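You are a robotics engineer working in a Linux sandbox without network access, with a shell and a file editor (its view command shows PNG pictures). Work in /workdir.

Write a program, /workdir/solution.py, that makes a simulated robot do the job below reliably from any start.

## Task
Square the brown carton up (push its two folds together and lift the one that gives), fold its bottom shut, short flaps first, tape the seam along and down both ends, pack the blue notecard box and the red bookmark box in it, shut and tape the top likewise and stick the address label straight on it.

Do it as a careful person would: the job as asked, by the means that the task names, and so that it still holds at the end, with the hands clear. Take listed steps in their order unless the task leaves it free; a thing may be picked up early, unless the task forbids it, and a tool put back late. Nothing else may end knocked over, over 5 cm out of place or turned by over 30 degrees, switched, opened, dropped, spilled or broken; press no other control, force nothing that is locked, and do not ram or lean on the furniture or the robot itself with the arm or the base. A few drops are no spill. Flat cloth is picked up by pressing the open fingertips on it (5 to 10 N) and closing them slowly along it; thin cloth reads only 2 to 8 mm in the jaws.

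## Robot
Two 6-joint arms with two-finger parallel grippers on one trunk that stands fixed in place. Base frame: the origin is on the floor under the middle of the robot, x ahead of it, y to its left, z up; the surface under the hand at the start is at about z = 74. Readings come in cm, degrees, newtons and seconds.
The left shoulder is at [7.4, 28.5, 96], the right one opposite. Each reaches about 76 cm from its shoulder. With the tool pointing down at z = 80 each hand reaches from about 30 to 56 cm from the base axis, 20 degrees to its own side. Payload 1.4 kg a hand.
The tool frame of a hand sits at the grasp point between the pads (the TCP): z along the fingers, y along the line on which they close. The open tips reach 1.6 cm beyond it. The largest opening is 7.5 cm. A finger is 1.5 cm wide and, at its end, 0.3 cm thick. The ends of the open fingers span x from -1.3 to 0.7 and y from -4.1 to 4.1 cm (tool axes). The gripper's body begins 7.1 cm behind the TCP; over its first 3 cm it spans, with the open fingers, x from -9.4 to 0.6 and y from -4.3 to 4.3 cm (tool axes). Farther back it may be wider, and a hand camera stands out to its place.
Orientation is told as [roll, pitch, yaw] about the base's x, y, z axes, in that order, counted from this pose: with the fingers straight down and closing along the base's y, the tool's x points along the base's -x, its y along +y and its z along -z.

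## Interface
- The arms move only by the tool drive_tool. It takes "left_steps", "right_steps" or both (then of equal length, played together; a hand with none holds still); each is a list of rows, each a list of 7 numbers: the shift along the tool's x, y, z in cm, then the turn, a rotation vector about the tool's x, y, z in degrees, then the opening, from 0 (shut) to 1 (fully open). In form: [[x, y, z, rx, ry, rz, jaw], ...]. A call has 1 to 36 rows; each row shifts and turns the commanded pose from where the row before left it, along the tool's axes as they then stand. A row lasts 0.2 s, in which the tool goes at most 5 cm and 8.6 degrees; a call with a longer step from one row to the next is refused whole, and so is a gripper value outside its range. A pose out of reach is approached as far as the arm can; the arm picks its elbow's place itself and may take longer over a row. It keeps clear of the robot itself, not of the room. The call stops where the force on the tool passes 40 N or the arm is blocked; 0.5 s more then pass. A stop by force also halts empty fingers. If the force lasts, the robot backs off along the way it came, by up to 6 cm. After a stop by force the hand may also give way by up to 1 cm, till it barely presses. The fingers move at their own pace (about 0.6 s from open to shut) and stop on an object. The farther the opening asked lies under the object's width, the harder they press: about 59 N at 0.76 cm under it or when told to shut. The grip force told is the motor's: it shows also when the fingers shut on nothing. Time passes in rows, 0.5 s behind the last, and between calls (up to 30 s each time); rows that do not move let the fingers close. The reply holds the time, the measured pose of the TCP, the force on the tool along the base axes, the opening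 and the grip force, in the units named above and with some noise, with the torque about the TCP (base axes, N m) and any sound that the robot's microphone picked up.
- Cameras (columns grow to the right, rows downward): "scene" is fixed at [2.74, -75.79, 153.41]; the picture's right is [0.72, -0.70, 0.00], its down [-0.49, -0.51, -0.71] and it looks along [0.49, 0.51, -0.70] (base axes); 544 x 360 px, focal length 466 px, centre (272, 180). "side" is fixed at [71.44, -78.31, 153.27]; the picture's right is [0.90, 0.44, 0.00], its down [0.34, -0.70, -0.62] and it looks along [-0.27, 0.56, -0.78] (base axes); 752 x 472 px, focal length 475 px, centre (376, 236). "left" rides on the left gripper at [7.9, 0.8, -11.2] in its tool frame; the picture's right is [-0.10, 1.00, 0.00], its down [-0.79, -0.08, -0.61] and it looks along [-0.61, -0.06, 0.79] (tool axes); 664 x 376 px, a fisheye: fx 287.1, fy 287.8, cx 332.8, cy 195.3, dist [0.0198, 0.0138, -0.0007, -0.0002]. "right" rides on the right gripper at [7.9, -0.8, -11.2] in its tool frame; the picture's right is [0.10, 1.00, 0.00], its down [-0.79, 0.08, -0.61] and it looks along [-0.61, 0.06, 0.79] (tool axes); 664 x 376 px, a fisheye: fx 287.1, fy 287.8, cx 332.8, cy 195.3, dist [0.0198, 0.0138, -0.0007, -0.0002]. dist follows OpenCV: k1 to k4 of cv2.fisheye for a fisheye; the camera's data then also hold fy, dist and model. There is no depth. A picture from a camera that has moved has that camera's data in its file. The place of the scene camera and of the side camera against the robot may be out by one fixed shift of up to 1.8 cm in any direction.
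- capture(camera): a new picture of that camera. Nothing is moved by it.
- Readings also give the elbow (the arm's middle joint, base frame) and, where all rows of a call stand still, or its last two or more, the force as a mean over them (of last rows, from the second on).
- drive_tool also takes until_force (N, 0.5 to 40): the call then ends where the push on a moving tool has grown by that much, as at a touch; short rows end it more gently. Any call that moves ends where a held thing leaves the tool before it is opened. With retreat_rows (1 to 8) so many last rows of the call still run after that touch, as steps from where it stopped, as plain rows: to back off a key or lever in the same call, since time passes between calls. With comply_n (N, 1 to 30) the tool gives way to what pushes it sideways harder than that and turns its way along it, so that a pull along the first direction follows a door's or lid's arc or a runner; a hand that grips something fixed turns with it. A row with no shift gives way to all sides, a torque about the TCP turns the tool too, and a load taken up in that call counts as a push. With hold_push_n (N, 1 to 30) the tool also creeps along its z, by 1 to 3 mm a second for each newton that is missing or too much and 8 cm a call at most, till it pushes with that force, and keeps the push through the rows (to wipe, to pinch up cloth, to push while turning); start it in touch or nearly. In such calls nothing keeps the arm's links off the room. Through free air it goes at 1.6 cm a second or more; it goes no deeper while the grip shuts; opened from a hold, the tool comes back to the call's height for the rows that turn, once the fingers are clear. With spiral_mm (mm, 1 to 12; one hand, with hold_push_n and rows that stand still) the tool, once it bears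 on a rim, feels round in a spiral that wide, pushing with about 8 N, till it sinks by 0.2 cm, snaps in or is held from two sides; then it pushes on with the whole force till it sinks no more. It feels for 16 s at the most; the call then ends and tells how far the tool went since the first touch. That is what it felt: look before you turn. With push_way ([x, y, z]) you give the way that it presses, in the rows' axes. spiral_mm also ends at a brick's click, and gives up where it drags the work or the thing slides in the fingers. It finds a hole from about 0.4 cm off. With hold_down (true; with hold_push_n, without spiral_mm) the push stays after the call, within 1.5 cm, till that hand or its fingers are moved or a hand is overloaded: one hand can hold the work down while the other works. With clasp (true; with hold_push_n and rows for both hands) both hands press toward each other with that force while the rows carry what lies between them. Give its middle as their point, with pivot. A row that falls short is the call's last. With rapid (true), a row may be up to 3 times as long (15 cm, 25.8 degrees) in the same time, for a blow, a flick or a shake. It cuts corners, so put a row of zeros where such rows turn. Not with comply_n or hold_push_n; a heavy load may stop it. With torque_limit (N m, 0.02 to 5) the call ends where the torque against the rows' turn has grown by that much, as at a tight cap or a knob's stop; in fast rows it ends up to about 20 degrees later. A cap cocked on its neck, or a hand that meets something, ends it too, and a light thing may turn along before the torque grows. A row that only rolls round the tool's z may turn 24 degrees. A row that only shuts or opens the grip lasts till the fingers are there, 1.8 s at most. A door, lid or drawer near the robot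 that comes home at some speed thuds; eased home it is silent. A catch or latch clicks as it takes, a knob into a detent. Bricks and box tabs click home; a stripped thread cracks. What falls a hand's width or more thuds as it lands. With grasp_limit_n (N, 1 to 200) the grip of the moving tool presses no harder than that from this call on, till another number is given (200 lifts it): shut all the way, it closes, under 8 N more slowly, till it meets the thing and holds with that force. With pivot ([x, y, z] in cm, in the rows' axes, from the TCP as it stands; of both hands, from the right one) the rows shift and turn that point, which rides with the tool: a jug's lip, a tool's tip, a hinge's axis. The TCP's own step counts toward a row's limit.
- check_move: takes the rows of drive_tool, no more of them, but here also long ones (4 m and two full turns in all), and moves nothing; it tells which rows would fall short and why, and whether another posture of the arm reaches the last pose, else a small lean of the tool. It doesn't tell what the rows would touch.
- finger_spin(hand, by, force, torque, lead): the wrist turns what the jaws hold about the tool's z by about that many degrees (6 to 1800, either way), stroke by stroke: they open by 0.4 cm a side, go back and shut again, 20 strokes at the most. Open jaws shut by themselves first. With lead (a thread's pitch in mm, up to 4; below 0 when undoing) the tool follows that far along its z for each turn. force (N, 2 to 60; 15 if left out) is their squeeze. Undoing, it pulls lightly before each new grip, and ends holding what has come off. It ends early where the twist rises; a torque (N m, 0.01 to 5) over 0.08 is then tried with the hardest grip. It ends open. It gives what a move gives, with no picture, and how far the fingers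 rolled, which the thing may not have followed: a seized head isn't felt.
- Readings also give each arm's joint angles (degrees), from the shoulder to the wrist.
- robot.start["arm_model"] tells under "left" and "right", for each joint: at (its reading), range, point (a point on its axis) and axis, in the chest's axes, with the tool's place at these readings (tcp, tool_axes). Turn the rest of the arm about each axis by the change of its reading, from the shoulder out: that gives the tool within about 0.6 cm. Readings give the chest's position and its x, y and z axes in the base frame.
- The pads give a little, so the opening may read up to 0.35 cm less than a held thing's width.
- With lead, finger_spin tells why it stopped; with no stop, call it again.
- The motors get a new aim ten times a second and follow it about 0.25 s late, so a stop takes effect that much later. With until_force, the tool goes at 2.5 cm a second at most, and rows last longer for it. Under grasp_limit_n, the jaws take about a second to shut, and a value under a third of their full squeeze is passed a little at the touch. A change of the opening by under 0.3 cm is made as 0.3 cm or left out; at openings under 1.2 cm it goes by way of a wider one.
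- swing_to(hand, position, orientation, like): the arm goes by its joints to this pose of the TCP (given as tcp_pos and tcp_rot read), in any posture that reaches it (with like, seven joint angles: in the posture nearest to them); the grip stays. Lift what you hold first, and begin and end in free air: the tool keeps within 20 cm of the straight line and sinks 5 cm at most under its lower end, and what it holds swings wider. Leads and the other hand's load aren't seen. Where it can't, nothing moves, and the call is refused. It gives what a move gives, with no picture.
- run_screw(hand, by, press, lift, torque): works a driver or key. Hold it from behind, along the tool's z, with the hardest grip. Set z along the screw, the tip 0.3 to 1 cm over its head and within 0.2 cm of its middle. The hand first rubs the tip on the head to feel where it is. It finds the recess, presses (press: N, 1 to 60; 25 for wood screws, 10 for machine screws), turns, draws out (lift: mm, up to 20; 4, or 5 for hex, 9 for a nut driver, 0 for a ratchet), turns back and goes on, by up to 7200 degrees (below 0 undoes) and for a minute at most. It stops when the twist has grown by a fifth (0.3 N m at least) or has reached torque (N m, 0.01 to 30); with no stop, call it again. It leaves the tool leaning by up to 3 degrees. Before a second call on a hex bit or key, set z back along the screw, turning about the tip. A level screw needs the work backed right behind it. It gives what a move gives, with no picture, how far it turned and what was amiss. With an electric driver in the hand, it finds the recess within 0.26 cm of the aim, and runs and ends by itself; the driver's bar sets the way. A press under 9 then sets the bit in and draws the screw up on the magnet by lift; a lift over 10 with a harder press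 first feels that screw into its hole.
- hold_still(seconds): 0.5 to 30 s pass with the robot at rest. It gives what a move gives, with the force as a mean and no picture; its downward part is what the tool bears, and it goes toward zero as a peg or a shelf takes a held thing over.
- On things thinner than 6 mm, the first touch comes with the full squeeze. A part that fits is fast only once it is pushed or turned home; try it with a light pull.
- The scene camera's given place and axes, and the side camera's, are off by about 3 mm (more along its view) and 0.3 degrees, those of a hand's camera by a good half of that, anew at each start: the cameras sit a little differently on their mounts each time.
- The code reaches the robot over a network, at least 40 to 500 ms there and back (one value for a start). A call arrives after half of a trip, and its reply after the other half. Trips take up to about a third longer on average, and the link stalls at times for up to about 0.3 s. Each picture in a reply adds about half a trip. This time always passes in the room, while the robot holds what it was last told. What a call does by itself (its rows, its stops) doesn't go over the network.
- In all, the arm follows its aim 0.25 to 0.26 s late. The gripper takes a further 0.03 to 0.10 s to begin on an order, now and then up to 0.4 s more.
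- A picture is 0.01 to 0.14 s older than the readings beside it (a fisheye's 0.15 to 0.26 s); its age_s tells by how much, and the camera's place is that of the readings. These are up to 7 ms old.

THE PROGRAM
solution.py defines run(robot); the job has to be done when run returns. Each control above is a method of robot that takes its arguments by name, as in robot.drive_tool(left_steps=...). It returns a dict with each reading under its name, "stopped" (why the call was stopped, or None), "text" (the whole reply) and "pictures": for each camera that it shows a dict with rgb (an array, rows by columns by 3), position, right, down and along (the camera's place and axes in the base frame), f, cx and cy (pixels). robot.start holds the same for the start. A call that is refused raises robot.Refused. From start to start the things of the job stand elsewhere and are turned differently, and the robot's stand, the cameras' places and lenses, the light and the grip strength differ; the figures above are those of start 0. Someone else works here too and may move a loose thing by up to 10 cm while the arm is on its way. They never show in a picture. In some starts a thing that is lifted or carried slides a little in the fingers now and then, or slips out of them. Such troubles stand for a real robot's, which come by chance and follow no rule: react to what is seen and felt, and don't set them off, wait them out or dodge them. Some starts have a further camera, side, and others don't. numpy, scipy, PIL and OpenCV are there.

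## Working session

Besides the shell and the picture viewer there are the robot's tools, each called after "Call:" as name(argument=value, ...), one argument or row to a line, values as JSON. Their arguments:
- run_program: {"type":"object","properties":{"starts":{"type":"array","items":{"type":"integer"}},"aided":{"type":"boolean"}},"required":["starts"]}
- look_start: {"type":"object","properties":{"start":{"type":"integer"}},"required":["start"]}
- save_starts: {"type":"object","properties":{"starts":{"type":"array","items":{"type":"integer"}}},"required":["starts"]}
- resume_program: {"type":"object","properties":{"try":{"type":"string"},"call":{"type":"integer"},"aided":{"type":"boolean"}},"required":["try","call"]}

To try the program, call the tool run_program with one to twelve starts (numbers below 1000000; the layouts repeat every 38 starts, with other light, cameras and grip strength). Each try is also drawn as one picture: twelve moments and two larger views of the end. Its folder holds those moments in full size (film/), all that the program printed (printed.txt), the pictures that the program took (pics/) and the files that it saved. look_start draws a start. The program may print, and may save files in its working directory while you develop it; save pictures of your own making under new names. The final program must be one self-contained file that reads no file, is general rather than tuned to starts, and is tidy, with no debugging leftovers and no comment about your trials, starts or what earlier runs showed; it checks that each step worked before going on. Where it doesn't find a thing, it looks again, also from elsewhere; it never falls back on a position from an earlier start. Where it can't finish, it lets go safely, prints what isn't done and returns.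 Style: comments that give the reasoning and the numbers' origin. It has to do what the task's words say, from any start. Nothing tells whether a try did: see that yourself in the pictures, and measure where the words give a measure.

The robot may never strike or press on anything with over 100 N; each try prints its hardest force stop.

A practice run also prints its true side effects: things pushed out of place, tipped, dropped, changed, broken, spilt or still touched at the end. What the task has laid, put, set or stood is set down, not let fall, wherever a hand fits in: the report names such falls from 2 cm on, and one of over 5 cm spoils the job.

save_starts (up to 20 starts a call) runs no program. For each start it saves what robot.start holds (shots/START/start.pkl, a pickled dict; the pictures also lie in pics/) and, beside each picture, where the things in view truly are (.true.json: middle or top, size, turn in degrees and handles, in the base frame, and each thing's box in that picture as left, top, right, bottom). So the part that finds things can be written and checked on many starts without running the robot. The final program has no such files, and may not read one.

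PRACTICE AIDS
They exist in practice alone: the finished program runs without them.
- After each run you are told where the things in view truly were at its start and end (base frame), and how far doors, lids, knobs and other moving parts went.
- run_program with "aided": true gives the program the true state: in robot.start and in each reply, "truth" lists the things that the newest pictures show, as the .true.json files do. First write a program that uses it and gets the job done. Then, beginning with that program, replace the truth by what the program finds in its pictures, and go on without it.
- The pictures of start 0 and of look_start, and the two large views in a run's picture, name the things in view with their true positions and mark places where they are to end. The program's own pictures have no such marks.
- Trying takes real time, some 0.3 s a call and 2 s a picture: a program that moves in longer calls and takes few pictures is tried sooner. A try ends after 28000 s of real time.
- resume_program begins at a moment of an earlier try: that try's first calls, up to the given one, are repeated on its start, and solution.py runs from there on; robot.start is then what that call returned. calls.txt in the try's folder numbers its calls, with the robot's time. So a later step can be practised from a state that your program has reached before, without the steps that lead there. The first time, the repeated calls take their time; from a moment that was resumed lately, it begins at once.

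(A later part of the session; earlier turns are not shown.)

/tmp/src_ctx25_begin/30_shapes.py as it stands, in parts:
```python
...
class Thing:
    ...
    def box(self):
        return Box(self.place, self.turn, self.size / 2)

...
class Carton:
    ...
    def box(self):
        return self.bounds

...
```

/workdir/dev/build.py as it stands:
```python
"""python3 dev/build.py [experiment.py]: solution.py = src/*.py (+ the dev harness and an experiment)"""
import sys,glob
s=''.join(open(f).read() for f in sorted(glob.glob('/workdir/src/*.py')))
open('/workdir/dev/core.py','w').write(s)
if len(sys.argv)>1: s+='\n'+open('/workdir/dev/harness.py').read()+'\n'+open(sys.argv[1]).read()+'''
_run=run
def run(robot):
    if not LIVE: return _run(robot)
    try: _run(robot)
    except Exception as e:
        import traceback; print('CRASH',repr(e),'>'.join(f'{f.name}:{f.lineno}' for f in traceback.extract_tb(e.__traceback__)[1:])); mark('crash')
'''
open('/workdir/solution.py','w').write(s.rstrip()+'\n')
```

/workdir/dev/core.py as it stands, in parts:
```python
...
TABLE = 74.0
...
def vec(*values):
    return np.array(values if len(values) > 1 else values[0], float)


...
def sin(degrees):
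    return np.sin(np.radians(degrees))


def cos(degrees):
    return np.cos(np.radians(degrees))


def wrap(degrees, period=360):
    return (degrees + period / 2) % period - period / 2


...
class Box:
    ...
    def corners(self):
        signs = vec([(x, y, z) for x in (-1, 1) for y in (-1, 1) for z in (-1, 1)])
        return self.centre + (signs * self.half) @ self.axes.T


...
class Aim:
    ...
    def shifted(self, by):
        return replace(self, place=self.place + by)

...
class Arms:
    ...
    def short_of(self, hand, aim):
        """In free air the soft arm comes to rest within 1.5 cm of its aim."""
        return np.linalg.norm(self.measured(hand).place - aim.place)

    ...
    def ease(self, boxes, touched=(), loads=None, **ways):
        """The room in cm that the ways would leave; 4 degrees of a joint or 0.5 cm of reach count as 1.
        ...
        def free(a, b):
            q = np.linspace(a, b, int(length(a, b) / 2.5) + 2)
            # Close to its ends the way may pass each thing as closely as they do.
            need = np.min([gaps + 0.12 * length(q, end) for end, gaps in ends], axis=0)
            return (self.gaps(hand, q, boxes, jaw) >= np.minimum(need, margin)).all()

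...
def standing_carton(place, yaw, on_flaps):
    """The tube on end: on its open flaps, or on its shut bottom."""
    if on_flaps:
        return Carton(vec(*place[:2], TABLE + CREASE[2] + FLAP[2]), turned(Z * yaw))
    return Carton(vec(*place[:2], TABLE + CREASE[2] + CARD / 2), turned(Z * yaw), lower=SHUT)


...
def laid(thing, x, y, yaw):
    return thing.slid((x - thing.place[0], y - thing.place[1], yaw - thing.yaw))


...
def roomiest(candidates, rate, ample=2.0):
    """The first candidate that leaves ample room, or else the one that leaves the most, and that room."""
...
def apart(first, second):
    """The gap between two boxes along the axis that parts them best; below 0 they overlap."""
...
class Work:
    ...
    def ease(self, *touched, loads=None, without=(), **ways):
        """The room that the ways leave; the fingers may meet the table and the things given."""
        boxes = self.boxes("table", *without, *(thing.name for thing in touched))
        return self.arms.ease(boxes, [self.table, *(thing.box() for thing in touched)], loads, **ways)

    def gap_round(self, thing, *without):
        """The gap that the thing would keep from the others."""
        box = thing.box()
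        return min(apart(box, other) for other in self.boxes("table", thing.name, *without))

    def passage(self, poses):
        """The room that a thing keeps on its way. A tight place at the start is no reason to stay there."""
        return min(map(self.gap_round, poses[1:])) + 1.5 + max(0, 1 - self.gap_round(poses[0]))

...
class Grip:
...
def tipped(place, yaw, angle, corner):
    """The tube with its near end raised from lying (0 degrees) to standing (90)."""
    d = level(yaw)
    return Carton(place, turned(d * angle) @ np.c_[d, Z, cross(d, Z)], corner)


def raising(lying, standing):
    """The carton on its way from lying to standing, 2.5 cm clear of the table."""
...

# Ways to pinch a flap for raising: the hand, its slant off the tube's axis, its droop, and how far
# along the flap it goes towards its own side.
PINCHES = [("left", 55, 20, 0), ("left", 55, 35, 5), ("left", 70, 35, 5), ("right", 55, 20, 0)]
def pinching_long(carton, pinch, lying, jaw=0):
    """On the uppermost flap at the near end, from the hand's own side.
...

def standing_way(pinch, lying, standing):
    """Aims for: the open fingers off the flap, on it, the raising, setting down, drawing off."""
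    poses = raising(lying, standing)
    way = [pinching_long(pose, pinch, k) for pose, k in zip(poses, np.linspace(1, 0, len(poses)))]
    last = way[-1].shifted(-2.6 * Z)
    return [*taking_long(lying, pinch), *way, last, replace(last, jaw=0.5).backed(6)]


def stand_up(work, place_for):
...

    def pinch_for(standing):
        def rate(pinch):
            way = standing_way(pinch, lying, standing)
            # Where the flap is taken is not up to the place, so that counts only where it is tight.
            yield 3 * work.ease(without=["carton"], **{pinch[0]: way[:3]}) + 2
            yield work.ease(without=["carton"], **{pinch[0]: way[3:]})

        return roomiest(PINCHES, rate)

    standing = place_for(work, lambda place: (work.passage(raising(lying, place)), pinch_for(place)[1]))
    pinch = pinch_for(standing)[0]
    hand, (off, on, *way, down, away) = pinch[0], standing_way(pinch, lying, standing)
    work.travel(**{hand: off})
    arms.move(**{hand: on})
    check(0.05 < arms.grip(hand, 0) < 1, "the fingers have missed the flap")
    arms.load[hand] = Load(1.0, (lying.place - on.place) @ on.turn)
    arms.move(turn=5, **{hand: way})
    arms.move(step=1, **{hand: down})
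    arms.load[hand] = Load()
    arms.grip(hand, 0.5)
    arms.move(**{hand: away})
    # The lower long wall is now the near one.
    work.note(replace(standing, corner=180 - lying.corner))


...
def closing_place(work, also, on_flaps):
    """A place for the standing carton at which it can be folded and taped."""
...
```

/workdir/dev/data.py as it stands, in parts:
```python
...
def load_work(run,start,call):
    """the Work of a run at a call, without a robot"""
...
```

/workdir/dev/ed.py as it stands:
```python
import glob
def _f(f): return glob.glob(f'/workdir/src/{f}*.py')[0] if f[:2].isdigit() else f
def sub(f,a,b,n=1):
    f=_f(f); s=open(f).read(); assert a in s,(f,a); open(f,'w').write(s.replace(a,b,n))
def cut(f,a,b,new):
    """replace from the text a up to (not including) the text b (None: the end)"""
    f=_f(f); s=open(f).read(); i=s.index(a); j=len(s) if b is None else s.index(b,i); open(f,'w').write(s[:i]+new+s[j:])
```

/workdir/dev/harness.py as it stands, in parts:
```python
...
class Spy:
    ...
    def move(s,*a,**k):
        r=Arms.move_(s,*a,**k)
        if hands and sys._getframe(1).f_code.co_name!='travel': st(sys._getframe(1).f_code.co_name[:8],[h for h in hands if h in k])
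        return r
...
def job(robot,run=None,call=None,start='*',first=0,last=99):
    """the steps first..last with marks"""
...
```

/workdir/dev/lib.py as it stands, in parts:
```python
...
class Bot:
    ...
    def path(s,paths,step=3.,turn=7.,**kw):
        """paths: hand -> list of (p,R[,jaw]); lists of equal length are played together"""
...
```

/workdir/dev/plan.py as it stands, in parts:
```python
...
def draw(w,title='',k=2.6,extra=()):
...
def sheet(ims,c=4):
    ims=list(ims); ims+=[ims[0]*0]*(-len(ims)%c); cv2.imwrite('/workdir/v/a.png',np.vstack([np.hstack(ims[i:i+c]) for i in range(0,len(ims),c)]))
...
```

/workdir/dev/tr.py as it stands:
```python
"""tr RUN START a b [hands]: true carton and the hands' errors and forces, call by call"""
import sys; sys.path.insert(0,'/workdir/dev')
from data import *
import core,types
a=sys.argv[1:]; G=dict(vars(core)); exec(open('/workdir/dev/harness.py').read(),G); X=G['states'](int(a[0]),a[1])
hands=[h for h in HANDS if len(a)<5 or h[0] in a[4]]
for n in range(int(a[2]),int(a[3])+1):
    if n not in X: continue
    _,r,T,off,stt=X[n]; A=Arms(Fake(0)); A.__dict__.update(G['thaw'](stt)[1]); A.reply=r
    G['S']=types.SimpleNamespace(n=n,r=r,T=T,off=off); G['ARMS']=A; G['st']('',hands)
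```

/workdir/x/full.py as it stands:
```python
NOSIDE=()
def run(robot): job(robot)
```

```bash
cd /workdir && python3 dev/tr.py 113 184 139 152 l; cat > /tmp/a.py <<'E'
import sys; sys.path.insert(0,'/workdir/dev')
from plan import *
w=load_work(113,'184',139)
print(w.things['feeder'] if 'feeder' in w.things else list(w.things))
for n,t in w.things.items(): print(n,np.round(t.place,1),round(t.yaw,1))
ly=w.carton
st=closing_place(w,lambda place:(w.passage(raising(ly,place)),),True)
print(st.place,st.yaw)
st=laid(st,45.7,-16.5,132)
for p in raising(ly,st):
    print(np.round(p.place,1),[ (n,round(apart(p.box(),t.box()),1)) for n,t in w.things.items() if n!='carton'], np.round(p.box().corners()[:,2].min(),1))
sheet([draw(w,'184',5,extra=raising(ly,st))],1)
E
python3 /tmp/a.py; sed -n 1,140p src/30_shapes.py
```

```text
#139  c[37.7 -12.4 81.5] hd99 dz0.00 th0 sh79 B:0,-0,0,0 T:0,-0,0,0 L e[0.0 0.0 0.2] F[0.0 -0.5 -0.5] w0.0
#140  c[37.7 -12.4 81.5] hd99 dz0.00 th0 sh79 B:0,-0,0,0 T:0,-0,0,0 L e[0.0 0.0 0.2] F[0.0 -0.5 -0.6] w0.0
#141  c[37.7 -12.4 81.5] hd99 dz0.00 th0 sh79 B:0,-0,0,0 T:0,-0,0,0 L e[0.3 -0.2 0.0] F[-2.7 2.9 1.7] w3.8
#142  c[37.7 -12.4 81.5] hd99 dz0.00 th0 sh79 B:0,-0,0,0 T:0,-0,0,0 L e[0.3 -0.2 0.0] F[-2.9 2.9 1.8] w3.8
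#143  c[37.7 -12.4 81.5] hd99 dz0.00 th0 sh79 B:0,-0,0,0 T:0,-0,0,0 L e[0.1 -0.2 0.3] F[-0.3 0.2 -0.0] w3.8
#144  c[37.3 -12.6 81.7] hd97 dz-0.05 th1 sh62 B:0,-0,0,-30 T:-0,-0,0,0 L e[0.4 -1.4 2.8] F[-1.6 1.9 -2.3] w0.3
#145  c[46.8 -16.4 91.8] hd132 dz-0.10 th74 sh70 B:0,-0,0,-24 T:0,-0,1,-3 L e[0.2 -1.1 5.3] F[4.4 -4.1 -5.6] w0.3
#146  c[46.7 -16.7 91.4] hd131 dz-0.05 th73 sh70 B:0,-0,0,-25 T:0,-0,1,-3 L e[0.9 -2.1 7.7] F[4.5 -3.7 -7.3] w0.3
#147  c[47.3 -16.7 89.9] hd128 dz-0.01 th66 sh71 B:-1,-0,0,-16 T:4,-0,1,-1 L e[0.2 -2.5 5.0] F[1.6 1.1 -4.6] w3.8
#148  c[44.9 -14.3 91.8] hd121 dz-0.22 th68 sh71 B:-1,-0,0,-16 T:4,-0,1,-1 L e[0.2 -1.0 0.9] F[-0.9 2.3 0.1] w3.8
#149  c[29.1 -7.9 80.4] hd91 dz0.00 th-14 sh73 B:-1,0,0,-12 T:1,-0,1,-0 L e[0.3 -0.2 0.1] F[-0.4 0.0 0.1] w3.8
#150  c[29.0 -7.9 80.4] hd91 dz0.00 th-14 sh73 B:-1,0,0,-12 T:1,-0,1,-0 L e[0.3 -0.2 0.1] F[-0.4 0.1 0.1] w3.8
#151  c[29.0 -7.9 80.4] hd91 dz0.00 th-14 sh73 B:-1,0,0,-12 T:1,-0,1,-0 L e[0.3 -0.2 0.1] F[-0.4 0.1 0.1] w3.8
#152  c[29.0 -7.9 80.4] hd91 dz0.00 th-14 sh72 B:-1,0,0,-12 T:1,-0,1,-0 L e[0.3 -0.2 0.1] F[-0.4 0.0 0.1] w3.8
['leaflet', 'tape gun', 'blue notecard box', 'red bookmark box', 'label', 'carton', 'label feeder']
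leaflet [ 90.7 -35.8  83.8] -6.3
tape gun [ 48.3 -58.   76.9] 30.0
blue notecard box [42.3 31.  75.6] 103.0
red bookmark box [47.5 21.1 75.3] 120.2
label [52.9 -0.8 81.5] 86.5
carton [ 37.8 -12.5  81.2] 99.9
label feeder [56.4 -1.1 77.8] -3.5
[ 46.33 -16.    86.2 ] 133.0
[ 37.8 -12.5  83.7] [('leaflet', np.float64(22.1)), ('tape gun', np.float64(23.3)), ('blue notecard box', np.float64(26.9)), ('red bookmark box', np.float64(15.0)), ('label', np.float64(-0.7)), ('label feeder', np.float64(0.9))] 76.5
[ 39.1 -13.2  86.6] [('leaflet', np.float64(22.1)), ('tape gun', np.float64(23.6)), ('blue notecard box', np.float64(26.9)), ('red bookmark box', np.float64(14.8)), ('label', np.float64(-0.5)), ('label feeder', np.float64(1.0))] 76.5
[ 40.4 -13.8  88.8] [('leaflet', np.float64(22.6)), ('tape gun', np.float64(23.3)), ('blue notecard box', np.float64(26.6)), ('red bookmark box', np.float64(14.7)), ('label', np.float64(0.0)), ('label feeder', np.float64(1.5))] 76.5
[ 41.7 -14.5  90.2] [('leaflet', np.float64(22.3)), ('tape gun', np.float64(22.5)), ('blue notecard box', np.float64(26.5)), ('red bookmark box', np.float64(14.5)), ('label', np.float64(0.4)), ('label feeder', np.float64(1.7))] 76.5
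[ 43.1 -15.2  90.7] [('leaflet', np.float64(20.2)), ('tape gun', np.float64(21.0)), ('blue notecard box', np.float64(27.0)), ('red bookmark box', np.float64(14.3)), ('label', np.float64(-0.2)), ('label feeder', np.float64(1.0))] 76.5
[ 44.4 -15.8  90.2] [('leaflet', np.float64(18.2)), ('tape gun', np.float64(19.0)), ('blue notecard box', np.float64(28.2)), ('red bookmark box', np.float64(14.8)), ('label', np.float64(-0.0)), ('label feeder', np.float64(-1.2))] 76.5
[ 45.7 -16.5  88.7] [('leaflet', np.float64(16.4)), ('tape gun', np.float64(17.6)), ('blue notecard box', np.float64(30.2)), ('red bookmark box', np.float64(15.9)), ('label', np.float64(3.0)), ('label feeder', np.float64(2.7))] 76.5

# ---------------------------------------------------------------- shapes in pictures

def above(value, edge, soft=0.04):
    return np.clip((value - edge) / (2 * soft) + 0.5, 0, 1)


def colour_classes(colours, view):
    """How well each pixel fits each material, from 0 to 1.

    The table is neutral grey, so its colour in the same picture takes out the lamp and the camera.
    The edges lie midway between the materials' log colour ratios.
    """
    tint, light = tint_and_light(colours)
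    tint, light = tint - view.table_tint, light - view.table_light
    # An overexposed channel may be brighter than it reads, so it never counts as the darker one.
    dim = 9.0 * (colours < 250)
    redder, yellower = (np.clip(tint[..., k] - tint[..., k + 1], -dim[..., k], dim[..., k + 1]) for k in (0, 1))
    red = above(redder, 0.25, 0.08) * above(0.55 * redder, yellower)
    card = above(yellower, 0.15) * above(yellower, 0.9 * redder)
    roll = above(yellower, 0.45, 0.1)
    blue = above(-redder - yellower, 0.2, 0.06)
    white = above(light, 0.45, 0.1) * above(0.14, np.abs(yellower)) * above(0.3, np.abs(redder))
    pale = above(light, 0.4, 0.1) * above(yellower, -0.14) * above(redder, -0.15)
    # Glare turns any material pale or white, and the small boxes have white in their print.
    return {"card": np.maximum(card, 0.5 * white), "gun": np.max([red, roll, 0.7 * pale], axis=0), "white": white,
            "blue": np.maximum(blue, 0.75 * white), "red": np.maximum(red, 0.75 * white), "pure red": red}


def silhouette(size, pixels, parts):
    """A mask of the convex parts, whose corners fall on those pixels."""
    mask, pixels, first = np.zeros(size, np.uint8), (16 * pixels).astype(np.int32), 0
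    for part in parts:
        corners, first = pixels[first:first + len(part)], first + len(part)
        if len(part) > 4:
            cv2.fillConvexPoly(mask, cv2.convexHull(corners), 1, cv2.LINE_8, 4)
        elif cv2.contourArea(corners, oriented=True) < 0:
            # Four corners stand for a plate of bare metal, which from its outer side hides the rest.
            cv2.fillConvexPoly(mask, corners, 0, cv2.LINE_8, 4)
    return mask


class Sight:
    """What one picture says about a thing: a cut-out around it, each pixel for it or against it."""

    def __init__(self, view, centre, radius, material, table, others=()):
        ray = centre - view.place
        far = np.linalg.norm(ray)
        slope = min(1.4, radius / np.sqrt(max(far ** 2 - radius ** 2, 1)))
        self.place, self.turn = view.place, axes(ray, view.turn[:, 0] + 1e-3)
        self.focal = min(1.3 * view.focal[0], 130 / slope)
        self.half = int(self.focal * slope)
        steps = np.arange(-self.half, self.half + 1) / self.focal
        self.rays = np.stack(np.broadcast_arrays(steps, steps[:, None], 1), axis=-1) @ self.turn.T
        self.colours, free = view.sample(self.place + self.rays)
        for other in others:
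            free &= self.cover(other.parts()) == 0
        classes = colour_classes(self.colours, view)
        votes = 2 * classes[material] - 1
        # Beyond the table the room may have any dull colour, so there only pure red proves a match.
        behind = self.place + self.rays * (TABLE - self.place[2]) / np.minimum(self.rays[..., 2:], -1e-3)
        votes = np.where((table.distance(behind) < 0.1) | (classes["pure red"] > 0.9), votes, np.minimum(votes, 0))
        self.votes = (votes * free).astype(np.float32)
        # A pixel's area at the thing, with the sharper picture counting for more.
        self.weight = far / self.focal

    def cover(self, parts):
        p = (np.concatenate(parts) - self.place) @ self.turn
        return silhouette(self.rays.shape[:2], self.half + self.focal * p[:, :2] / np.maximum(p[:, 2:], 1), parts)

    def score(self, parts):
        return self.weight * float(np.vdot(self.votes, self.cover(parts)))


def score(sights, thing):
    parts = thing.parts()
    return sum(sight.score(parts) for sight in sights)


def agreement(sights, parts):
    """From -1 to 1, how far the pixels inside the outline show the thing, and the share seen at all."""
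    masks = [sight.cover(parts) for sight in sights]
    seen = sum(s.weight * np.abs(s.votes[m > 0]).sum() for s, m in zip(sights, masks))
    whole = sum(s.weight * m.sum() for s, m in zip(sights, masks))
    return sum(sight.score(parts) for sight in sights) / (seen + 1), seen / (whole + 1)


def best_fit(sights, shape, spread):
    """The changes to a shape, expected to be about as large as spread, that suit the pictures best.

    An evolution strategy: try a cloud of changes, then move and reshape the cloud towards the best.
    """
    random, size = np.random.default_rng(0), len(spread)
    middle, cloud = np.zeros(size), np.eye(size)
    for _ in range(14 + 2 * size):
        tries = random.multivariate_normal(middle, cloud, 16 + 4 * size)
        scores = [score(sights, shape(one * spread)) - 0.5 * one @ one for one in tries]
        best = tries[np.argsort(scores)[-4 - size:]] - middle
        middle, cloud = middle + best.mean(axis=0), 0.4 * cloud + 0.6 * best.T @ best / len(best)
    return shape(middle * spread)


def block(x, y, z):
    """The corners of a block between those limits."""
    return vec([(a, b, c) for a in x for b in y for c in z])


def drum(x, y, z, radius):
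    return vec([(x + radius * cos(a), y + radius * sin(a), c) for a in range(0, 360, 20) for c in z])


@dataclass
class Thing:
    """A rigid thing: its outline as convex parts, and the box around it, in its own frame."""
    name: str
    material: str
    size: np.ndarray
    outline: list
    place: np.ndarray = field(default_factory=lambda: np.zeros(3))
    turn: np.ndarray = field(default_factory=lambda: np.eye(3))

    def parts(self):
        return [self.place + part @ self.turn.T for part in self.outline]

    def box(self):
        return Box(self.place, self.turn, self.size / 2)

    def slid(self, change):
        return replace(self, place=self.place + (*change[:2], 0), turn=turned(Z * change[2]) @ self.turn)

    def tumbled(self, change):
        return replace(self, place=self.place + change[:3], turn=turned(change[3:]) @ self.turn)

    @property
    def yaw(self):
        return heading(self.turn[:, 0])


def brick(name, material, size, height=None):
    size = vec(size)
```

View /workdir/v/a.png

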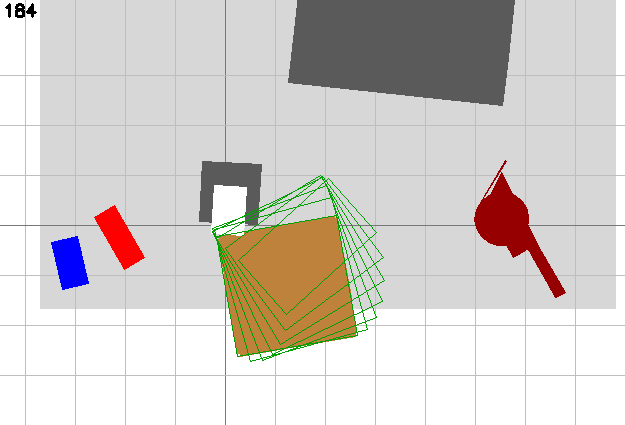

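```bash
cd /workdir && grep -n "def short_of" -A8 src/10_arm.py; grep -n "short_of" src/*.py; grep -n "raising(" src/*.py; sed -n '/def move/,/def grip/p' src/10_arm.py; cat src/77_pack.py | head -50
```

```text
210:    def short_of(self, hand, aim):
211-        """In free air the soft arm comes to rest within 1.5 cm of its aim."""
212-        return np.linalg.norm(self.measured(hand).place - aim.place)
213-
214-    def width(self, hand):
215-        return max(0.0, self.reply[hand + "_grip_width"])
216-
217-    def joints(self, hand, aim=None):
218-        """The joint angles for an aim, the present one if none is given, or for a list of them."""
src/10_arm.py:210:    def short_of(self, hand, aim):
src/10_arm.py:401:                if hand in self.adrift or self.short_of(hand, aim) > 1.5:
src/10_arm.py:403:                if self.short_of(hand, aim) < 3.5:
src/50_carry.py:108:        check(arms.short_of(hand, stage) < 2, f"the {hand} hand has met something on its way to the {name}")
src/70_tape.py:121:        check(arms.short_of("right", *rolling(work.carton, grip, [step])) < 2.5, "the roller has not got onto the top")
src/60_square.py:106:def raising(lying, standing):
src/60_square.py:145:    poses = raising(lying, standing)
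src/60_square.py:167:    standing = place_for(work, lambda place: (work.passage(raising(lying, place)), pinch_for(place)[1]))
    def move(self, step=2.0, turn=6.0, options=None, **ways):
        """Run through lists of aims, one list a hand, together; False if the robot stopped early."""
        ways = {hand: way if isinstance(way, list) else [way] for hand, way in ways.items()}
        rows = {hand: [] for hand in ways}
        last = {hand: (self.aim[hand], self.command[hand]) for hand in ways}
        for aims in zip(*ways.values()):
            new, count = {}, 1
            for hand, aim in zip(ways, aims):
                aim = replace(aim, jaw=last[hand][0].jaw) if aim.jaw is None else aim
                new[hand] = (aim, self.command_for(hand, aim))
                before, after = last[hand][1], new[hand][1]
                count = max(count, np.linalg.norm(after.place - before.place) / step,
                            np.linalg.norm(turn_of(before.turn.T @ after.turn)) / turn)
            count = int(np.ceil(count - 1e-6))
            for hand in ways:
                rows[hand] += [tuple(a.towards(b, k / count) for a, b in zip(last[hand], new[hand]))
                               for k in range(1, count + 1)]
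            last = new
        for first in range(0, len(rows[hand]), 36):
            pressing = {other: aim for other, aim in self.aim.items() if other not in ways and aim.force.any()}
            if self.send({hand: r[first:first + 36] for hand, r in rows.items()}, options or {}):
                continue
            stop = self.reply["stopped"] or ""
            if "left the tool" not in stop:
                return False
            if any(self.load[hand].weight for hand in ways if hand in stop or len(ways) == 1):
                raise Slipped(stop)
            # The robot also says so when card that lay between open fingers moves away.
            row = re.search(r"row (\d+)", stop)
            done = min(first + (int(row[1]) if row else 36), len(rows[hand]) - 1)
            ways = {hand: [aim for aim, _ in r[done:]] for hand, r in rows.items()}
            return self.move(step, turn, options, **ways, **{h: [aim] * len(ways[hand]) for h, aim in pressing.items()})
        return True

    def send(self, rows, options):
        steps = {}
        for hand, pairs in rows.items():
            steps[hand + "_steps"] = []
            for aim, command in pairs:
                before = self.command[hand]
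                row = [*((command.place - before.place) @ before.turn),
                       *turn_of(before.turn.T @ command.turn), command.jaw]
                steps[hand + "_steps"].append([float(v) for v in row])
                self.aim[hand], self.command[hand] = aim, command
        self.reply = self.robot.drive_tool(**steps, **options)
        self.heard += str(self.reply.get("heard") or "")
        self.adrift |= {hand for hand in rows if any(key.startswith(hand + " hand out of reach") for key in self.reply)}
        if self.reply["stopped"]:
            # After a stop the robot counts its rows from where the tools stand.
            self.adrift = set(HANDS)
            for hand in HANDS:
                self.command[hand] = replace(self.reading(hand), jaw=self.aim[hand].jaw)
                self.aim[hand] = replace(self.measured(hand), jaw=self.aim[hand].jaw)
        return not self.reply["stopped"]

    def anchor(self, hand):
        """Rows are relative, so an error in the command would stay. In free air, give it absolutely."""
        command = self.command[hand]
        angles = Rotation.from_matrix(command.turn @ DOWN).as_euler("xyz", degrees=True)
        with suppress(self.robot.Refused):
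            self.reply = self.robot.swing_to(hand=hand, position=command.place.tolist(), orientation=angles.tolist(),
                                             like=self.reply[hand + "_joint angles"])
            self.adrift.discard(hand)

    def grip(self, hand, jaw, **options):


# ---------------------------------------------------------------- packing

def lowering(carton, thing):
    """The left hand's aims from above the flaps to the thing's place beside a long wall.

    From its body to its camera the hand is 19.8 cm long, with 20.6 between the short flaps. So the
    body goes in first, and moves up to its flap before the camera follows. High up, the fingers
    tilt away from the shoulder for reach; low down, they lean out to keep the body off the wall.
    """
    (d, n, _), (width, _, height) = carton.turn.T, thing.size
    side, away = n if thing.name == GOODS[0].name else -n, level(heading(carton.place - BELIEVED["left"].place))
    # The floor is two layers of card.
    place = vec(*carton.place[:2], TABLE + 2 * CARD + height + 0.4)
    return [Aim(place + up * Z + along * d + share * (5.8 - width / 2) * side,
                turned(cross(tilt * away + 8 * share * side, Z)) @ axes(-Z, d), 0)
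            for up, along, share, tilt in ((21, 0, 0, 25), (12, 1, 0, 15), (7, 1.2, 0.3, 5), (4.5, 1.2, 0.5, 0),
                                           (2.8, -0.8, 1, 0), (0, -0.8, 1, 0))]


def packing_place(work, also):
    """A place for the open carton at which it can be packed and its short flaps taken."""
    def rate(carton):
        # On its shut bottom it stands firmly even 3 cm over the table's edge.
        yield work.over_table(carton.box().corners()) + 4
        yield work.gap_round(carton)
        for good in GOODS:
            yield work.ease(without=["carton"], left=lowering(carton, good))
            yield box_grip(work.supposing(carton), work.things[good.name])[1] + 1
        yield from (short_style(work, hand, carton, carton)[1] + 1 for hand in HANDS)
        yield from also(carton)

    spots = product(work.edge + np.arange(5, 24, 2), range(-16, 10, 2), (100, 112, 88))
    return choose_place("pack the carton", standing_carton((38, -6), 100, False), spots, rate)


def lies_inside(work, good):
    """Whether a look from above shows the box's colour over half of its own area of the carton's floor."""
    carton = work.carton
    floor = np.stack(np.broadcast_arrays(*np.ix_(np.arange(-10, 10, 0.25), np.arange(-6.7, 6.7, 0.25)), -2), axis=-1)
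    for hand in HANDS:
        for view in work.look_at(hand, carton.place, 32, tilts=(0, 10)):
            colours, free = view.sample(carton.place + floor @ carton.turn.T)
            if (free * (colour_classes(colours, view)[good.material] > 0.8)).sum() / 16 > 0.25 * good.size[:2].prod():
                return True
    return False


def put_in(work, good):
```

```bash
cd /workdir && cat > /tmp/a.py <<'E'
import sys; sys.path.insert(0,'/workdir/dev')
from plan import *
w=load_work(113,'184',139)
ly=w.carton
st=laid(standing_carton((41,-17),130,True),45.7,-16.5,132)
for sw in ((0,0,0),(0,-3,0),(0,-6,0),(-2,-4,0),(-3,-3,0),(0,0,7),(0,-5,4)):
    ps=[replace(p,place=p.place+vec(sw)*sin(180*k)) for p,k in zip(raising(ly,st),np.linspace(0,1,7))]
    e=[]
    for pinch in PINCHES:
        way=[pinching_long(pose,pinch,k) for pose,k in zip(ps,np.linspace(1,0,7))]
        e.append(round(w.ease(without=['carton'],**{pinch[0]:way}),1))
    print(sw,np.round([w.gap_round(p) for p in ps],1),np.array(e))
E
python3 /tmp/a.py; cat dev/all.sh; sed -n 1,60p dev/mock.py | cut -c1-220
```

```text
(0, 0, 0) [-0.7 -0.5  0.   0.4 -0.2 -1.2  2.7] [  1.5   3.5   3.3 -17.3]
(0, -3, 0) [-0.7 -0.2  0.8  1.3  0.4 -0.8  2.7] [  1.5   3.5   3.3 -17.3]
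(0, -6, 0) [-0.7  0.2  1.6  2.3  1.1  0.1  2.7] [  1.5   3.5   3.3 -17.4]
(-2, -4, 0) [-0.7  0.9  2.5  2.9  1.4  0.3  2.7] [  1.5   3.5   3.3 -17.3]
(-3, -3, 0) [-0.7  1.2  2.9  3.2  1.5  0.4  2.7] [  1.5   3.5   3.3 -17.3]
(0, 0, 7) [-0.7  0.4  3.1  5.3  5.   1.   2.7] [  1.5   3.5   3.3 -17.5]
(0, -5, 4) [-0.7  0.6  3.1  4.8  3.9  0.9  2.7] [  1.5   3.5   3.3 -18.2]
cd /workdir
python3 -u dev/mock.py $(seq 0 2 37) > /tmp/m0.txt & python3 -u dev/mock.py $(seq 1 2 37) > /tmp/m1.txt; wait
sort -n /tmp/m0.txt /tmp/m1.txt | sed -E 's/ [0-9]+r [0-9]+p//; s/take the @[-0-9,]+=0.4#5\/[0-9]+s/LS/' | awk 'NF>4' | cut -c1-300
"""dry run of solution.py without physics: python3 dev/mock.py LAYOUT... [-v]   (a resumed experiment ignores LAYOUT)"""
import sys,runpy,pickle,os,io,contextlib,traceback,time; sys.path.insert(0,'/workdir/dev')
import numpy as np, lib
from scipy.spatial.transform import Rotation as Ro
class Refused(Exception): pass
class Mock:
    Refused=Refused
    def __init__(s,n):
        s.start=pickle.load(open(f'/workdir/shots/{n}/start.pkl','rb')); s.r=dict(s.start); s.n=s.rows=s.pics=0
        s.cmd={h:(np.array(s.r[h+'_tcp_pos']),lib.rpy2R(s.r[h+'_tcp_rot'])) for h in('left','right')}
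    def resume(s,r,command):
        s.start={**s.start,**r}; s.r=dict(s.start); s.cmd={h:(a.place,a.turn) for h,a in command.items()}
    def rep(s):
        s.n+=1; s.r=dict(s.r); s.r['t']+=1
        for h,(p,R) in s.cmd.items(): s.r[h+'_tcp_pos']=list(p); s.r[h+'_tcp_rot']=list(lib.R2rpy(R))
        s.r['stopped']=None; s.r['heard']='rip'; return s.r
    def swing_to(s,**k): return s.rep()
    def drive_tool(s,left_steps=None,right_steps=None,**kw):
        s.rows+=len(left_steps or right_steps)
        assert not(left_steps and right_steps) or len(left_steps)==len(right_steps)
        for h,rows in(('left',left_steps),('right',right_steps)):
            if rows is None: continue
            assert 1<=len(rows)<=36
            p,R=s.cmd[h]
            for r in rows:
                r=np.array(r); assert np.linalg.norm(r[:3])<=5 and np.linalg.norm(r[3:6])<=8.6 and 0<=r[6]<=1,r
                p=p+R@r[:3]; R=R@Ro.from_rotvec(r[3:6],degrees=True).as_matrix()
            s.r[h+'_grip_width']=7.5*r[6]; s.cmd[h]=(p,R)
        return s.rep()
    def hold_still(s,seconds): return s.rep()
os.makedirs('/tmp/mock',exist_ok=True); os.chdir('/tmp/mock')
args=[a for a in sys.argv[1:] if a!='-v']
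for n in(range(38) if args==['all'] else map(int,args or ['0'])):
    G={'__name__':'sol'}; sys.modules['sol']=type(sys)('sol'); exec(compile(open('/workdir/solution.py').read(),'/workdir/solution.py','exec'),G); g=type('g',(),G); m=Mock(n); W=G['Work']
    def survey(w):
        L=pickle.load(open('/workdir/dev/layouts.pkl','rb'))[n]; laid=G['laid']
        lo,hi=np.array((L['edge'],-78,64.)),np.array((95.7,max(L['gun'][1]+94,L['blue'][1]+8,L['red'][1]+8),74)); w.table=G['Box']((lo+hi)/2,np.eye(3),(hi-lo)/2)
        w.note(G['leaflet_at'](laid(G['LEAFLET_FOOT'],*L['leaf'])))
        for t,k in((G['GUN'],'gun'),(G['GOODS'][0],'blue'),(G['GOODS'][1],'red'),(G['LABEL'],'label')): w.note(laid(t,*L[k]))
        w.note(G['feeder_under'](w.things['label'])); w.note(G['lying_carton'](L['carton'][:2],L['carton'][2],G['FLAT'])); w.rest('left','right')
    def picture(s,*c): m.pics+=len(c); return []
    G["STEPS"]=(("survey",survey),)+G["STEPS"][1:]; W.picture=picture; W.fit=lambda s,t,*a,**k:t; W.match=lambda *a:1; G["best_fit"]=lambda s,shape,spread:shape(0*spread); G["bare_share"]=lambda *a:0; G["lies_inside"]=la
    G['check']=lambda ok,why: check(ok,why) if 'no room' in why else None
    def spy(what,c,rate,*a,**k):
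        t=time.time(); r=choose(what,c,rate,*a,**k); e=G['least'](rate(r))
        if e<min(1.,k.get('ample',9)) or time.time()-t>8: notes.append(f'{what[:9]}={e:.1f}/{time.time()-t:.0f}s')
        return r
    bp=G['best_place']
    def spy2(thing,spots,rate,*a,**k):
        t=time.time(); r,e=bp(thing,spots,rate,*a,**k); f=sys._getframe(1); who=f.f_locals.get('what',f.f_code.co_name)[:9]
        if e<1.5 or time.time()-t>8 or '-v' in sys.argv:
            rs=[]
            for x in rate(r):
                rs.append(x)
                if x<=-1: break
            notes.append(f'{who}@{r.place[0]:.0f},{r.place[1]:.0f},{r.yaw:.0f}={e:.1f}#{np.argmin(rs)}/{time.time()-t:.0f}s')
        return r,e
    G['best_place']=spy2
    if os.environ.get('TRACE'): G['Failed'].__init__=lambda e,*a:print('TRACE',a,'>'.join(f.name for f in traceback.extract_stack()[:-1] if 'solution' in f.filename))
    G['choose']=spy; G['MOCK']=True; t=time.time(); out=io.StringIO(); res='ok'
```

```bash
cd /workdir && PYTHONPATH=dev python3 - <<'E'
from ed import *
cut('60','def raising(lying, standing):','# Ways to pinch a flap for raising','''def raising(work, lying, standing):
    """The carton on its way from lying to standing: 2.5 cm clear of the table, or in an arc over the feeder."""
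    def pose(k, arc):
        place = lying.place + k * (standing.place - lying.place)
        place[2] = TABLE + 2.5 + (standing.place[2] - TABLE) * sin(90 * k) + (lying.place[2] - TABLE) * cos(90 * k)
        yaw = lying.yaw + k * wrap(standing.yaw - lying.yaw)
        return replace(tipped(place + arc * sin(180 * k) * Z, yaw, 90 * k, lying.corner), upper=lying.upper)

    ways = ([pose(k, arc) for k in np.linspace(0, 1, 7)] for arc in (0, 8))
    return roomiest(ways, lambda way: min(map(work.gap_round, way[2:-1])), ample=1)[0]


''')
sub('60','''def standing_way(pinch, lying, standing):
    """Aims for: the open fingers off the flap, on it, the raising, setting down, drawing off."""
    poses = raising(lying, standing)
''','''def standing_way(pinch, lying, poses):
    """Aims for: the open fingers off the flap, on it, the raising, setting down, drawing off."""
''')
sub('60','''    def pinch_for(standing):
        def rate(pinch):
            way = standing_way(pinch, lying, standing)
''','''    def pinch_for(poses):
        def rate(pinch):
            way = standing_way(pinch, lying, poses)
''')
sub('60','''    standing = place_for(work, lambda place: (work.passage(raising(lying, place)), pinch_for(place)[1]))
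    pinch = pinch_for(standing)[0]
    hand, (off, on, *way, down, away) = pinch[0], standing_way(pinch, lying, standing)
''','''    def rooms_to_raise(place):
        poses = raising(work, lying, place)
        yield work.passage(poses)
        yield pinch_for(poses)[1]

    standing = place_for(work, rooms_to_raise)
    poses = raising(work, lying, standing)
    pinch = pinch_for(poses)[0]
    hand, (off, on, *way, down, away) = pinch[0], standing_way(pinch, lying, poses)
''')
sub('60','''    arms.move(turn=5, **{hand: way})
    arms.move(step=1, **{hand: down})
''','''    arms.move(turn=5, **{hand: way})
    if arms.short_of(hand, way[-1]) > 3:
        # A lower flap has caught on something. Lifted higher, the carton swings free.
        arms.move(**{hand: [way[-1].shifted(12 * Z), way[-1]]})
    arms.move(step=1, **{hand: down})
''')
E
grep -n "raising\|standing_way" src/*.py dev/harness.py dev/mock.py x/full.py; cat x/e.py; grep -n "def job" -A22 dev/harness.py | cut -c1-200; grep -n "def start_from\|def resume\|def load" -A8 dev/harness.py | cut -c1-200
```

```text
src/60_square.py:106:def raising(work, lying, standing):
src/60_square.py:118:# Ways to pinch a flap for raising: the hand, its slant off the tube's axis, its droop, and how far
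src/60_square.py:144:def standing_way(pinch, lying, poses):
src/60_square.py:145:    """Aims for: the open fingers off the flap, on it, the raising, setting down, drawing off."""
src/60_square.py:160:            way = standing_way(pinch, lying, poses)
src/60_square.py:168:        poses = raising(work, lying, place)
src/60_square.py:173:    poses = raising(work, lying, standing)
src/60_square.py:175:    hand, (off, on, *way, down, away) = pinch[0], standing_way(pinch, lying, poses)
NOSIDE=()
def run(robot): job(robot,109,306,138,7,99)
135:def job(robot,run=None,call=None,start='*',first=0,last=99):
136-    """the steps first..last with marks"""
137-    w=begin(robot,run,call,start); inspect=Work.inspect; match=Work.match; M=[]
138-    def spy(s,*a,**k):
139-        M.clear(); r=inspect(s,*a,**k)
140-        if LIVE: print(f'   #{S.n} seen',f1(r.place),f'hd{r.yaw:.0f} c{r.corner:.0f}',r.upper.round().astype(int),f'm{M[-1]:.2f}'+('!'*(len(M)>3)),truth())
141-        return r
142-    def spy2(s,*a): M.append(match(s,*a)); return M[-1]
143-    Work.inspect=spy; Work.match=spy2
144-    carry0=carry
145-    def carry1(work,hand,name,way):
146-        q=vec([work.arms.joints(hand,a) for a in way[1:]]); e=min(slack(q).min()/4,work.arms.clearance(hand,q,work.boxes(name)).min())
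147-        if e<=0.5: print(f'> #{S.n} carry {name[:4]} by travel {e:.1f}',why(work,without=[name],**{hand:way[1:]}))
148-        carry0(work,hand,name,way)
149-    globals()['carry']=carry1
150-    for k,(what,step,*a) in enumerate(STEPS):
151-        if not first<=k<=last: continue
152-        try: persist(w,step,*a,tries=7 if LIVE else 1)
153-        except Failed as e: print(f'Not done {k} {what}: {e} #{S.n}'); break
154-        if k==0 and LIVE: offset()
155-        mark(f'{k} {step.__name__}')
156-    if last==99 and LIVE: free_hands(w); verdict()
157-def verdict():
```

```bash
cd /workdir && cat > x/e.py <<'E'
NOSIDE=()
def run(robot):
    r0=roomiest
    globals()['roomiest']=lambda c,rate,ample=2.0:r0(c,rate,-9 if sys._getframe(1).f_code.co_name=='raising' else ample)
    job(robot,113,139,184,4,4)
import sys
E
python3 dev/build.py x/e.py; grep -n "def begin" -A14 dev/harness.py | cut -c1-200
```

```text
44:def begin(robot,run=None,call=None,start='*'):
45-    global S,ARMS,W
46-    if LIVE: sys.stdout=open('log.txt','w',buffering=1)
47-    S=Spy(robot)
48-    if LIVE and run is None and int(os.getcwd().split('start')[-1].split('/')[0]) in NOSIDE:
49-        S.start={**S.start,'pictures':{k:v for k,v in S.start['pictures'].items() if k!='side'}}; print('no side camera')
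50-    if run is None: W=Work(S)
51-    else:
52-        S.n,r,T,S.off,stt=states(run,start)[call]; S.T={**T,**S.T}
53-        if not LIVE: robot.resume(r,thaw(stt)[1]['command']); S.start=S.r=robot.start
54-        W=Work.__new__(Work); W.robot=S; W.arms=Arms(S); W.eyes=Eyes.__new__(Eyes); W.eyes.robot,W.eyes.arms=S,W.arms
55-        for o,d in zip((W,W.arms,W.eyes),thaw(stt)): o.__dict__.update(d)
56-    S.work=W; ARMS=W.arms
57-    take=W.eyes.take
58-    def keep(c):
```

Call:
resume_program(
  try="113_start184",
  call=139,
  aided=true,
)

```text
start 184: the program ran to its end; ended at 312 s after 17 calls; force stops 0; side effects: none; picture: runs/114_start184/film.png
truly, at the start (base frame, cm): brown carton middle [45.9, -22.7, 74.2], turned -74.0 degrees; blue notecard box middle [42.7, 4.0, 75.6], turned -77.0 degrees; brown carton inside top [41.9, -23.9, 81.6], turned -74.0 degrees; red bookmark box middle [47.7, 20.8, 75.3], turned -60.0 degrees; address label middle [53.1, -1.1, 81.5], turned -94.0 degrees; brown carton left bottom flap middle [37.2, -21.8, 74.8], turned to 0.0 degrees (shut 90.0, open 0.0); brown carton front bottom flap middle [37.7, -25.0, 74.2], turned to 0.0 degrees (shut 90.0, open 0.0); brown carton left wall middle [45.1, -19.6, 74.8], turned to 2.0 degrees (shut 90.0, open 0.0); brown carton back bottom flap middle [41.6, -39.0, 75.1], turned to 0.0 degrees (shut 90.0, open 0.0); brown carton right bottom flap middle [42.9, -42.0, 74.4], turned to -0.0 degrees (shut 90.0, open 0.0); brown carton back wall middle [49.8, -36.7, 75.1], turned to 178.0 degrees (shut 90.0, open 0.0); brown carton left top flap middle [52.9, -17.4, 74.8], turned to 0.0 degrees (shut 90.0, open 0.0); brown carton front top flap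 middle [54.1, -20.5, 74.2], turned to 0.0 degrees (shut 90.0, open 0.0); brown carton right wall middle [50.7, -39.9, 74.4], turned to 2.0 degrees (shut 90.0, open 0.0); brown carton back top flap middle [58.0, -34.4, 75.1], turned to 0.0 degrees (shut 90.0, open 0.0); teal stream sample card middle [55.1, 63.2, 75.7], turned -89.0 degrees
truly, at the end (base frame, cm): brown carton middle [39.2, -19.3, 86.1], turned -47.0 degrees; blue notecard box middle [42.5, 30.6, 75.6], turned -77.0 degrees; brown carton inside top [44.7, -14.3, 90.4], turned -47.0 degrees; red bookmark box middle [47.7, 20.8, 75.3], turned -60.0 degrees; address label middle [53.1, -1.1, 81.5], turned -94.0 degrees; brown carton left bottom flap middle [38.8, -8.4, 94.3], turned to 0.0 degrees (shut 90.0, open 0.0); brown carton front bottom flap middle [39.3, -19.3, 94.7], turned to 0.0 degrees (shut 90.0, open 0.0); brown carton left wall middle [38.8, -8.4, 86.1], turned to 71.1 degrees (shut 90.0, open 0.0); brown carton back bottom flap middle [53.2, -12.7, 94.6], turned to -8.9 degrees (shut 90.0, open 0.0); brown carton right bottom flap middle [53.2, -24.1, 94.3], turned to -0.0 degrees (shut 90.0, open 0.0); brown carton back wall middle [52.7, -13.1, 86.1], turned to 108.9 degrees (shut 90.0, open 0.0); brown carton right wall middle [53.2, -24.1, 86.1], turned to 71.1 degrees (shut 90.0, open 0.0); brown carton left top flap middle [38.8, -8.4, 78.0], turned to -0.0 degrees (shut 90.0, open 0.0); brown carton front top flap middle [39.3, -19.3, 77.6], turned to 1.4 degrees (shut 90.0, open 0.0); brown carton back top flap middle [52.7, -13.1, 77.6], turned to 0.2 degrees (shut 90.0, open 0.0); brown carton right top flap middle [53.2, -24.1, 78.0], turned to 0.0 degrees (shut 90.0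, open 0.0)
truly, parts that move: brown carton left bottom flap turns from 90 (shut) to 0 (open) degrees: 0 at the start, 0 to 0 on the way, 0 at the end; brown carton front bottom flap turns from 90 (shut) to 0 (open) degrees: 0 at the start, 0 to 0 on the way, 0 at the end; brown carton left wall turns from 90 (shut) to 0 (open) degrees: 2 at the start, 2 to 102.6 on the way, 71.1 at the end; brown carton back bottom flap turns from 90 (shut) to 0 (open) degrees: 0 at the start, -30.2 to 0 on the way, -8.9 at the end; brown carton right bottom flap turns from 90 (shut) to 0 (open) degrees: -0 at the start, -0 to -0 on the way, -0 at the end; brown carton back wall turns from 90 (shut) to 0 (open) degrees: 178 at the start, 77.4 to 178 on the way, 108.9 at the end; brown carton left top flap turns from 90 (shut) to 0 (open) degrees: 0 at the start, 0 to 0 on the way, -0 at the end; brown carton front top flap turns from 90 (shut) to 0 (open) degrees: 0 at the start, 0 to 1.6 on the way, 1.4 at the end
```

```bash
cd /workdir && cat runs/114_start184/log.txt; python3 dev/tr.py 114 184 143 150 l; echo 'NOSIDE=()
def run(robot): job(robot,113,139,184,4,99)' > x/e.py; python3 dev/build.py x/e.py
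```

```text
   #156 seen [46.3 -15.7 86.2] hd130 c106 [0 0 0 0] m0.98 | [45.8 -16.0 86.1] hd133 sh71 B:0,-0,0,-9 T:-0,0,1,0
== 4 erect: call 156 t=312 cpu=5
#143  c[37.4 -12.8 81.9] hd98 dz-0.07 th1 sh64 B:0,-0,0,-30 T:-0,-0,0,0 L e[0.6 -1.4 3.1] F[-2.7 2.7 -2.1] w0.3
#144  c[45.6 -15.3 87.8] hd133 dz-0.02 th83 sh72 B:0,-0,0,-14 T:-0,-0,1,-0 L e[0.2 0.1 0.5] F[0.4 -1.0 0.2] w0.2
#145  c[45.6 -16.0 86.8] hd133 dz-0.04 th88 sh71 B:0,-0,0,-9 T:-0,-0,2,-0 L e[0.5 -0.2 1.4] F[0.7 -1.3 -0.8] w0.2
#146  c[45.8 -16.0 86.1] hd133 dz0.00 th90 sh71 B:0,-0,0,-9 T:-0,-0,1,0 L e[0.3 0.1 0.4] F[0.0 -0.5 -0.5] w3.7
#147  c[45.8 -16.0 86.1] hd133 dz0.00 th90 sh71 B:0,-0,0,-9 T:-0,-0,1,0 L e[0.4 -0.2 0.0] F[-1.4 1.2 0.9] w3.7
#148  c[45.8 -16.0 86.1] hd133 dz0.00 th90 sh71 B:0,-0,0,-9 T:-0,-0,1,0 L e[0.2 0.0 -0.1] F[-0.4 0.0 0.4] w3.7
#149  c[45.8 -16.0 86.1] hd133 dz0.00 th90 sh71 B:0,-0,0,-9 T:-0,-0,1,0 L e[0.2 0.0 -0.1] F[-0.5 -0.0 0.5] w3.7
#150  c[45.8 -16.0 86.1] hd133 dz0.00 th90 sh71 B:0,-0,0,-9 T:-0,-0,1,0 L e[0.2 0.0 -0.1] F[-0.5 -0.0 0.5] w3.7
```

Call:
resume_program(
  try="113_start184",
  call=139,
  aided=true,
)

```text
start 184: the program ran to its end; ended at 1296 s after 521 calls; force stops 0; side effects: none; picture: runs/115_start184/film.png
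truly, at the start (base frame, cm): brown carton middle [45.9, -22.7, 74.2], turned -74.0 degrees; blue notecard box middle [42.7, 4.0, 75.6], turned -77.0 degrees; brown carton inside top [41.9, -23.9, 81.6], turned -74.0 degrees; red bookmark box middle [47.7, 20.8, 75.3], turned -60.0 degrees; address label middle [53.1, -1.1, 81.5], turned -94.0 degrees; brown carton left bottom flap middle [37.2, -21.8, 74.8], turned to 0.0 degrees (shut 90.0, open 0.0); brown carton front bottom flap middle [37.7, -25.0, 74.2], turned to 0.0 degrees (shut 90.0, open 0.0); brown carton left wall middle [45.1, -19.6, 74.8], turned to 2.0 degrees (shut 90.0, open 0.0); brown carton back bottom flap middle [41.6, -39.0, 75.1], turned to 0.0 degrees (shut 90.0, open 0.0); brown carton right bottom flap middle [42.9, -42.0, 74.4], turned to -0.0 degrees (shut 90.0, open 0.0); brown carton back wall middle [49.8, -36.7, 75.1], turned to 178.0 degrees (shut 90.0, open 0.0); brown carton left top flap middle [52.9, -17.4, 74.8], turned to 0.0 degrees (shut 90.0, open 0.0); brown carton front top flap middle [54.1, -20.5, 74.2], turned to 0.0 degrees (shut 90.0, open 0.0); brown carton right wall middle [50.7, -39.9, 74.4], turned to 2.0 degrees (shut 90.0, open 0.0); brown carton back top flap middle [58.0, -34.4, 75.1], turned to 0.0 degrees (shut 90.0, open 0.0); teal stream sample card middle [55.1, 63.2, 75.7], turned -89.0 degrees
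truly, at the end (base frame, cm): brown carton middle [51.3, -15.2, 79.0], turned -53.0 degrees; address label middle [43.2, -21.7, 84.0], turned -141.0 degrees; brown carton back wall middle [39.7, -24.5, 79.0], turned to 91.6 degrees (shut 90.0, open 0.0); brown carton back top flap middle [42.7, -22.3, 83.8], turned to 90.2 degrees (shut 90.0, open 0.0); brown carton left top flap middle [41.4, -14.3, 83.4], turned to 89.9 degrees (shut 90.0, open 0.0); brown carton right top flap middle [49.7, -25.5, 83.4], turned to 89.9 degrees (shut 90.0, open 0.0); brown carton left wall middle [39.0, -11.4, 79.0], turned to 88.4 degrees (shut 90.0, open 0.0); brown carton front top flap middle [48.4, -17.4, 83.8], turned to 90.2 degrees (shut 90.0, open 0.0); brown carton right wall middle [52.0, -28.4, 79.0], turned to 88.4 degrees (shut 90.0, open 0.0)
truly, parts that move: brown carton left bottom flap turns from 90 (shut) to 0 (open) degrees: 0 at the start, -29 to 144.6 on the way, 89.7 at the end; brown carton front bottom flap turns from 90 (shut) to 0 (open) degrees: 0 at the start, -0.8 to 90.3 on the way, 90 at the end; brown carton left wall turns from 90 (shut) to 0 (open) degrees: 2 at the start, 2 to 91.5 on the way, 88.4 at the end; brown carton back bottom flap turns from 90 (shut) to 0 (open) degrees: 0 at the start, -30.3 to 90.3 on the way, 90 at the end; brown carton right bottom flap turns from 90 (shut) to 0 (open) degrees: -0 at the start, -0.8 to 147.3 on the way, 89.7 at the end; brown carton back wall turns from 90 (shut) to 0 (open) degrees: 178 at the start, 88.5 to 178 on the way, 91.6 at the end; brown carton left top flap turns from 90 (shut) to 0 (open) degrees: 0 at the start, -28.7 to 143 on the way, 89.9 at the end; brown carton front top flap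 turns from 90 (shut) to 0 (open) degrees: 0 at the start, -14.4 to 90.3 on the way, 90.2 at the end
```

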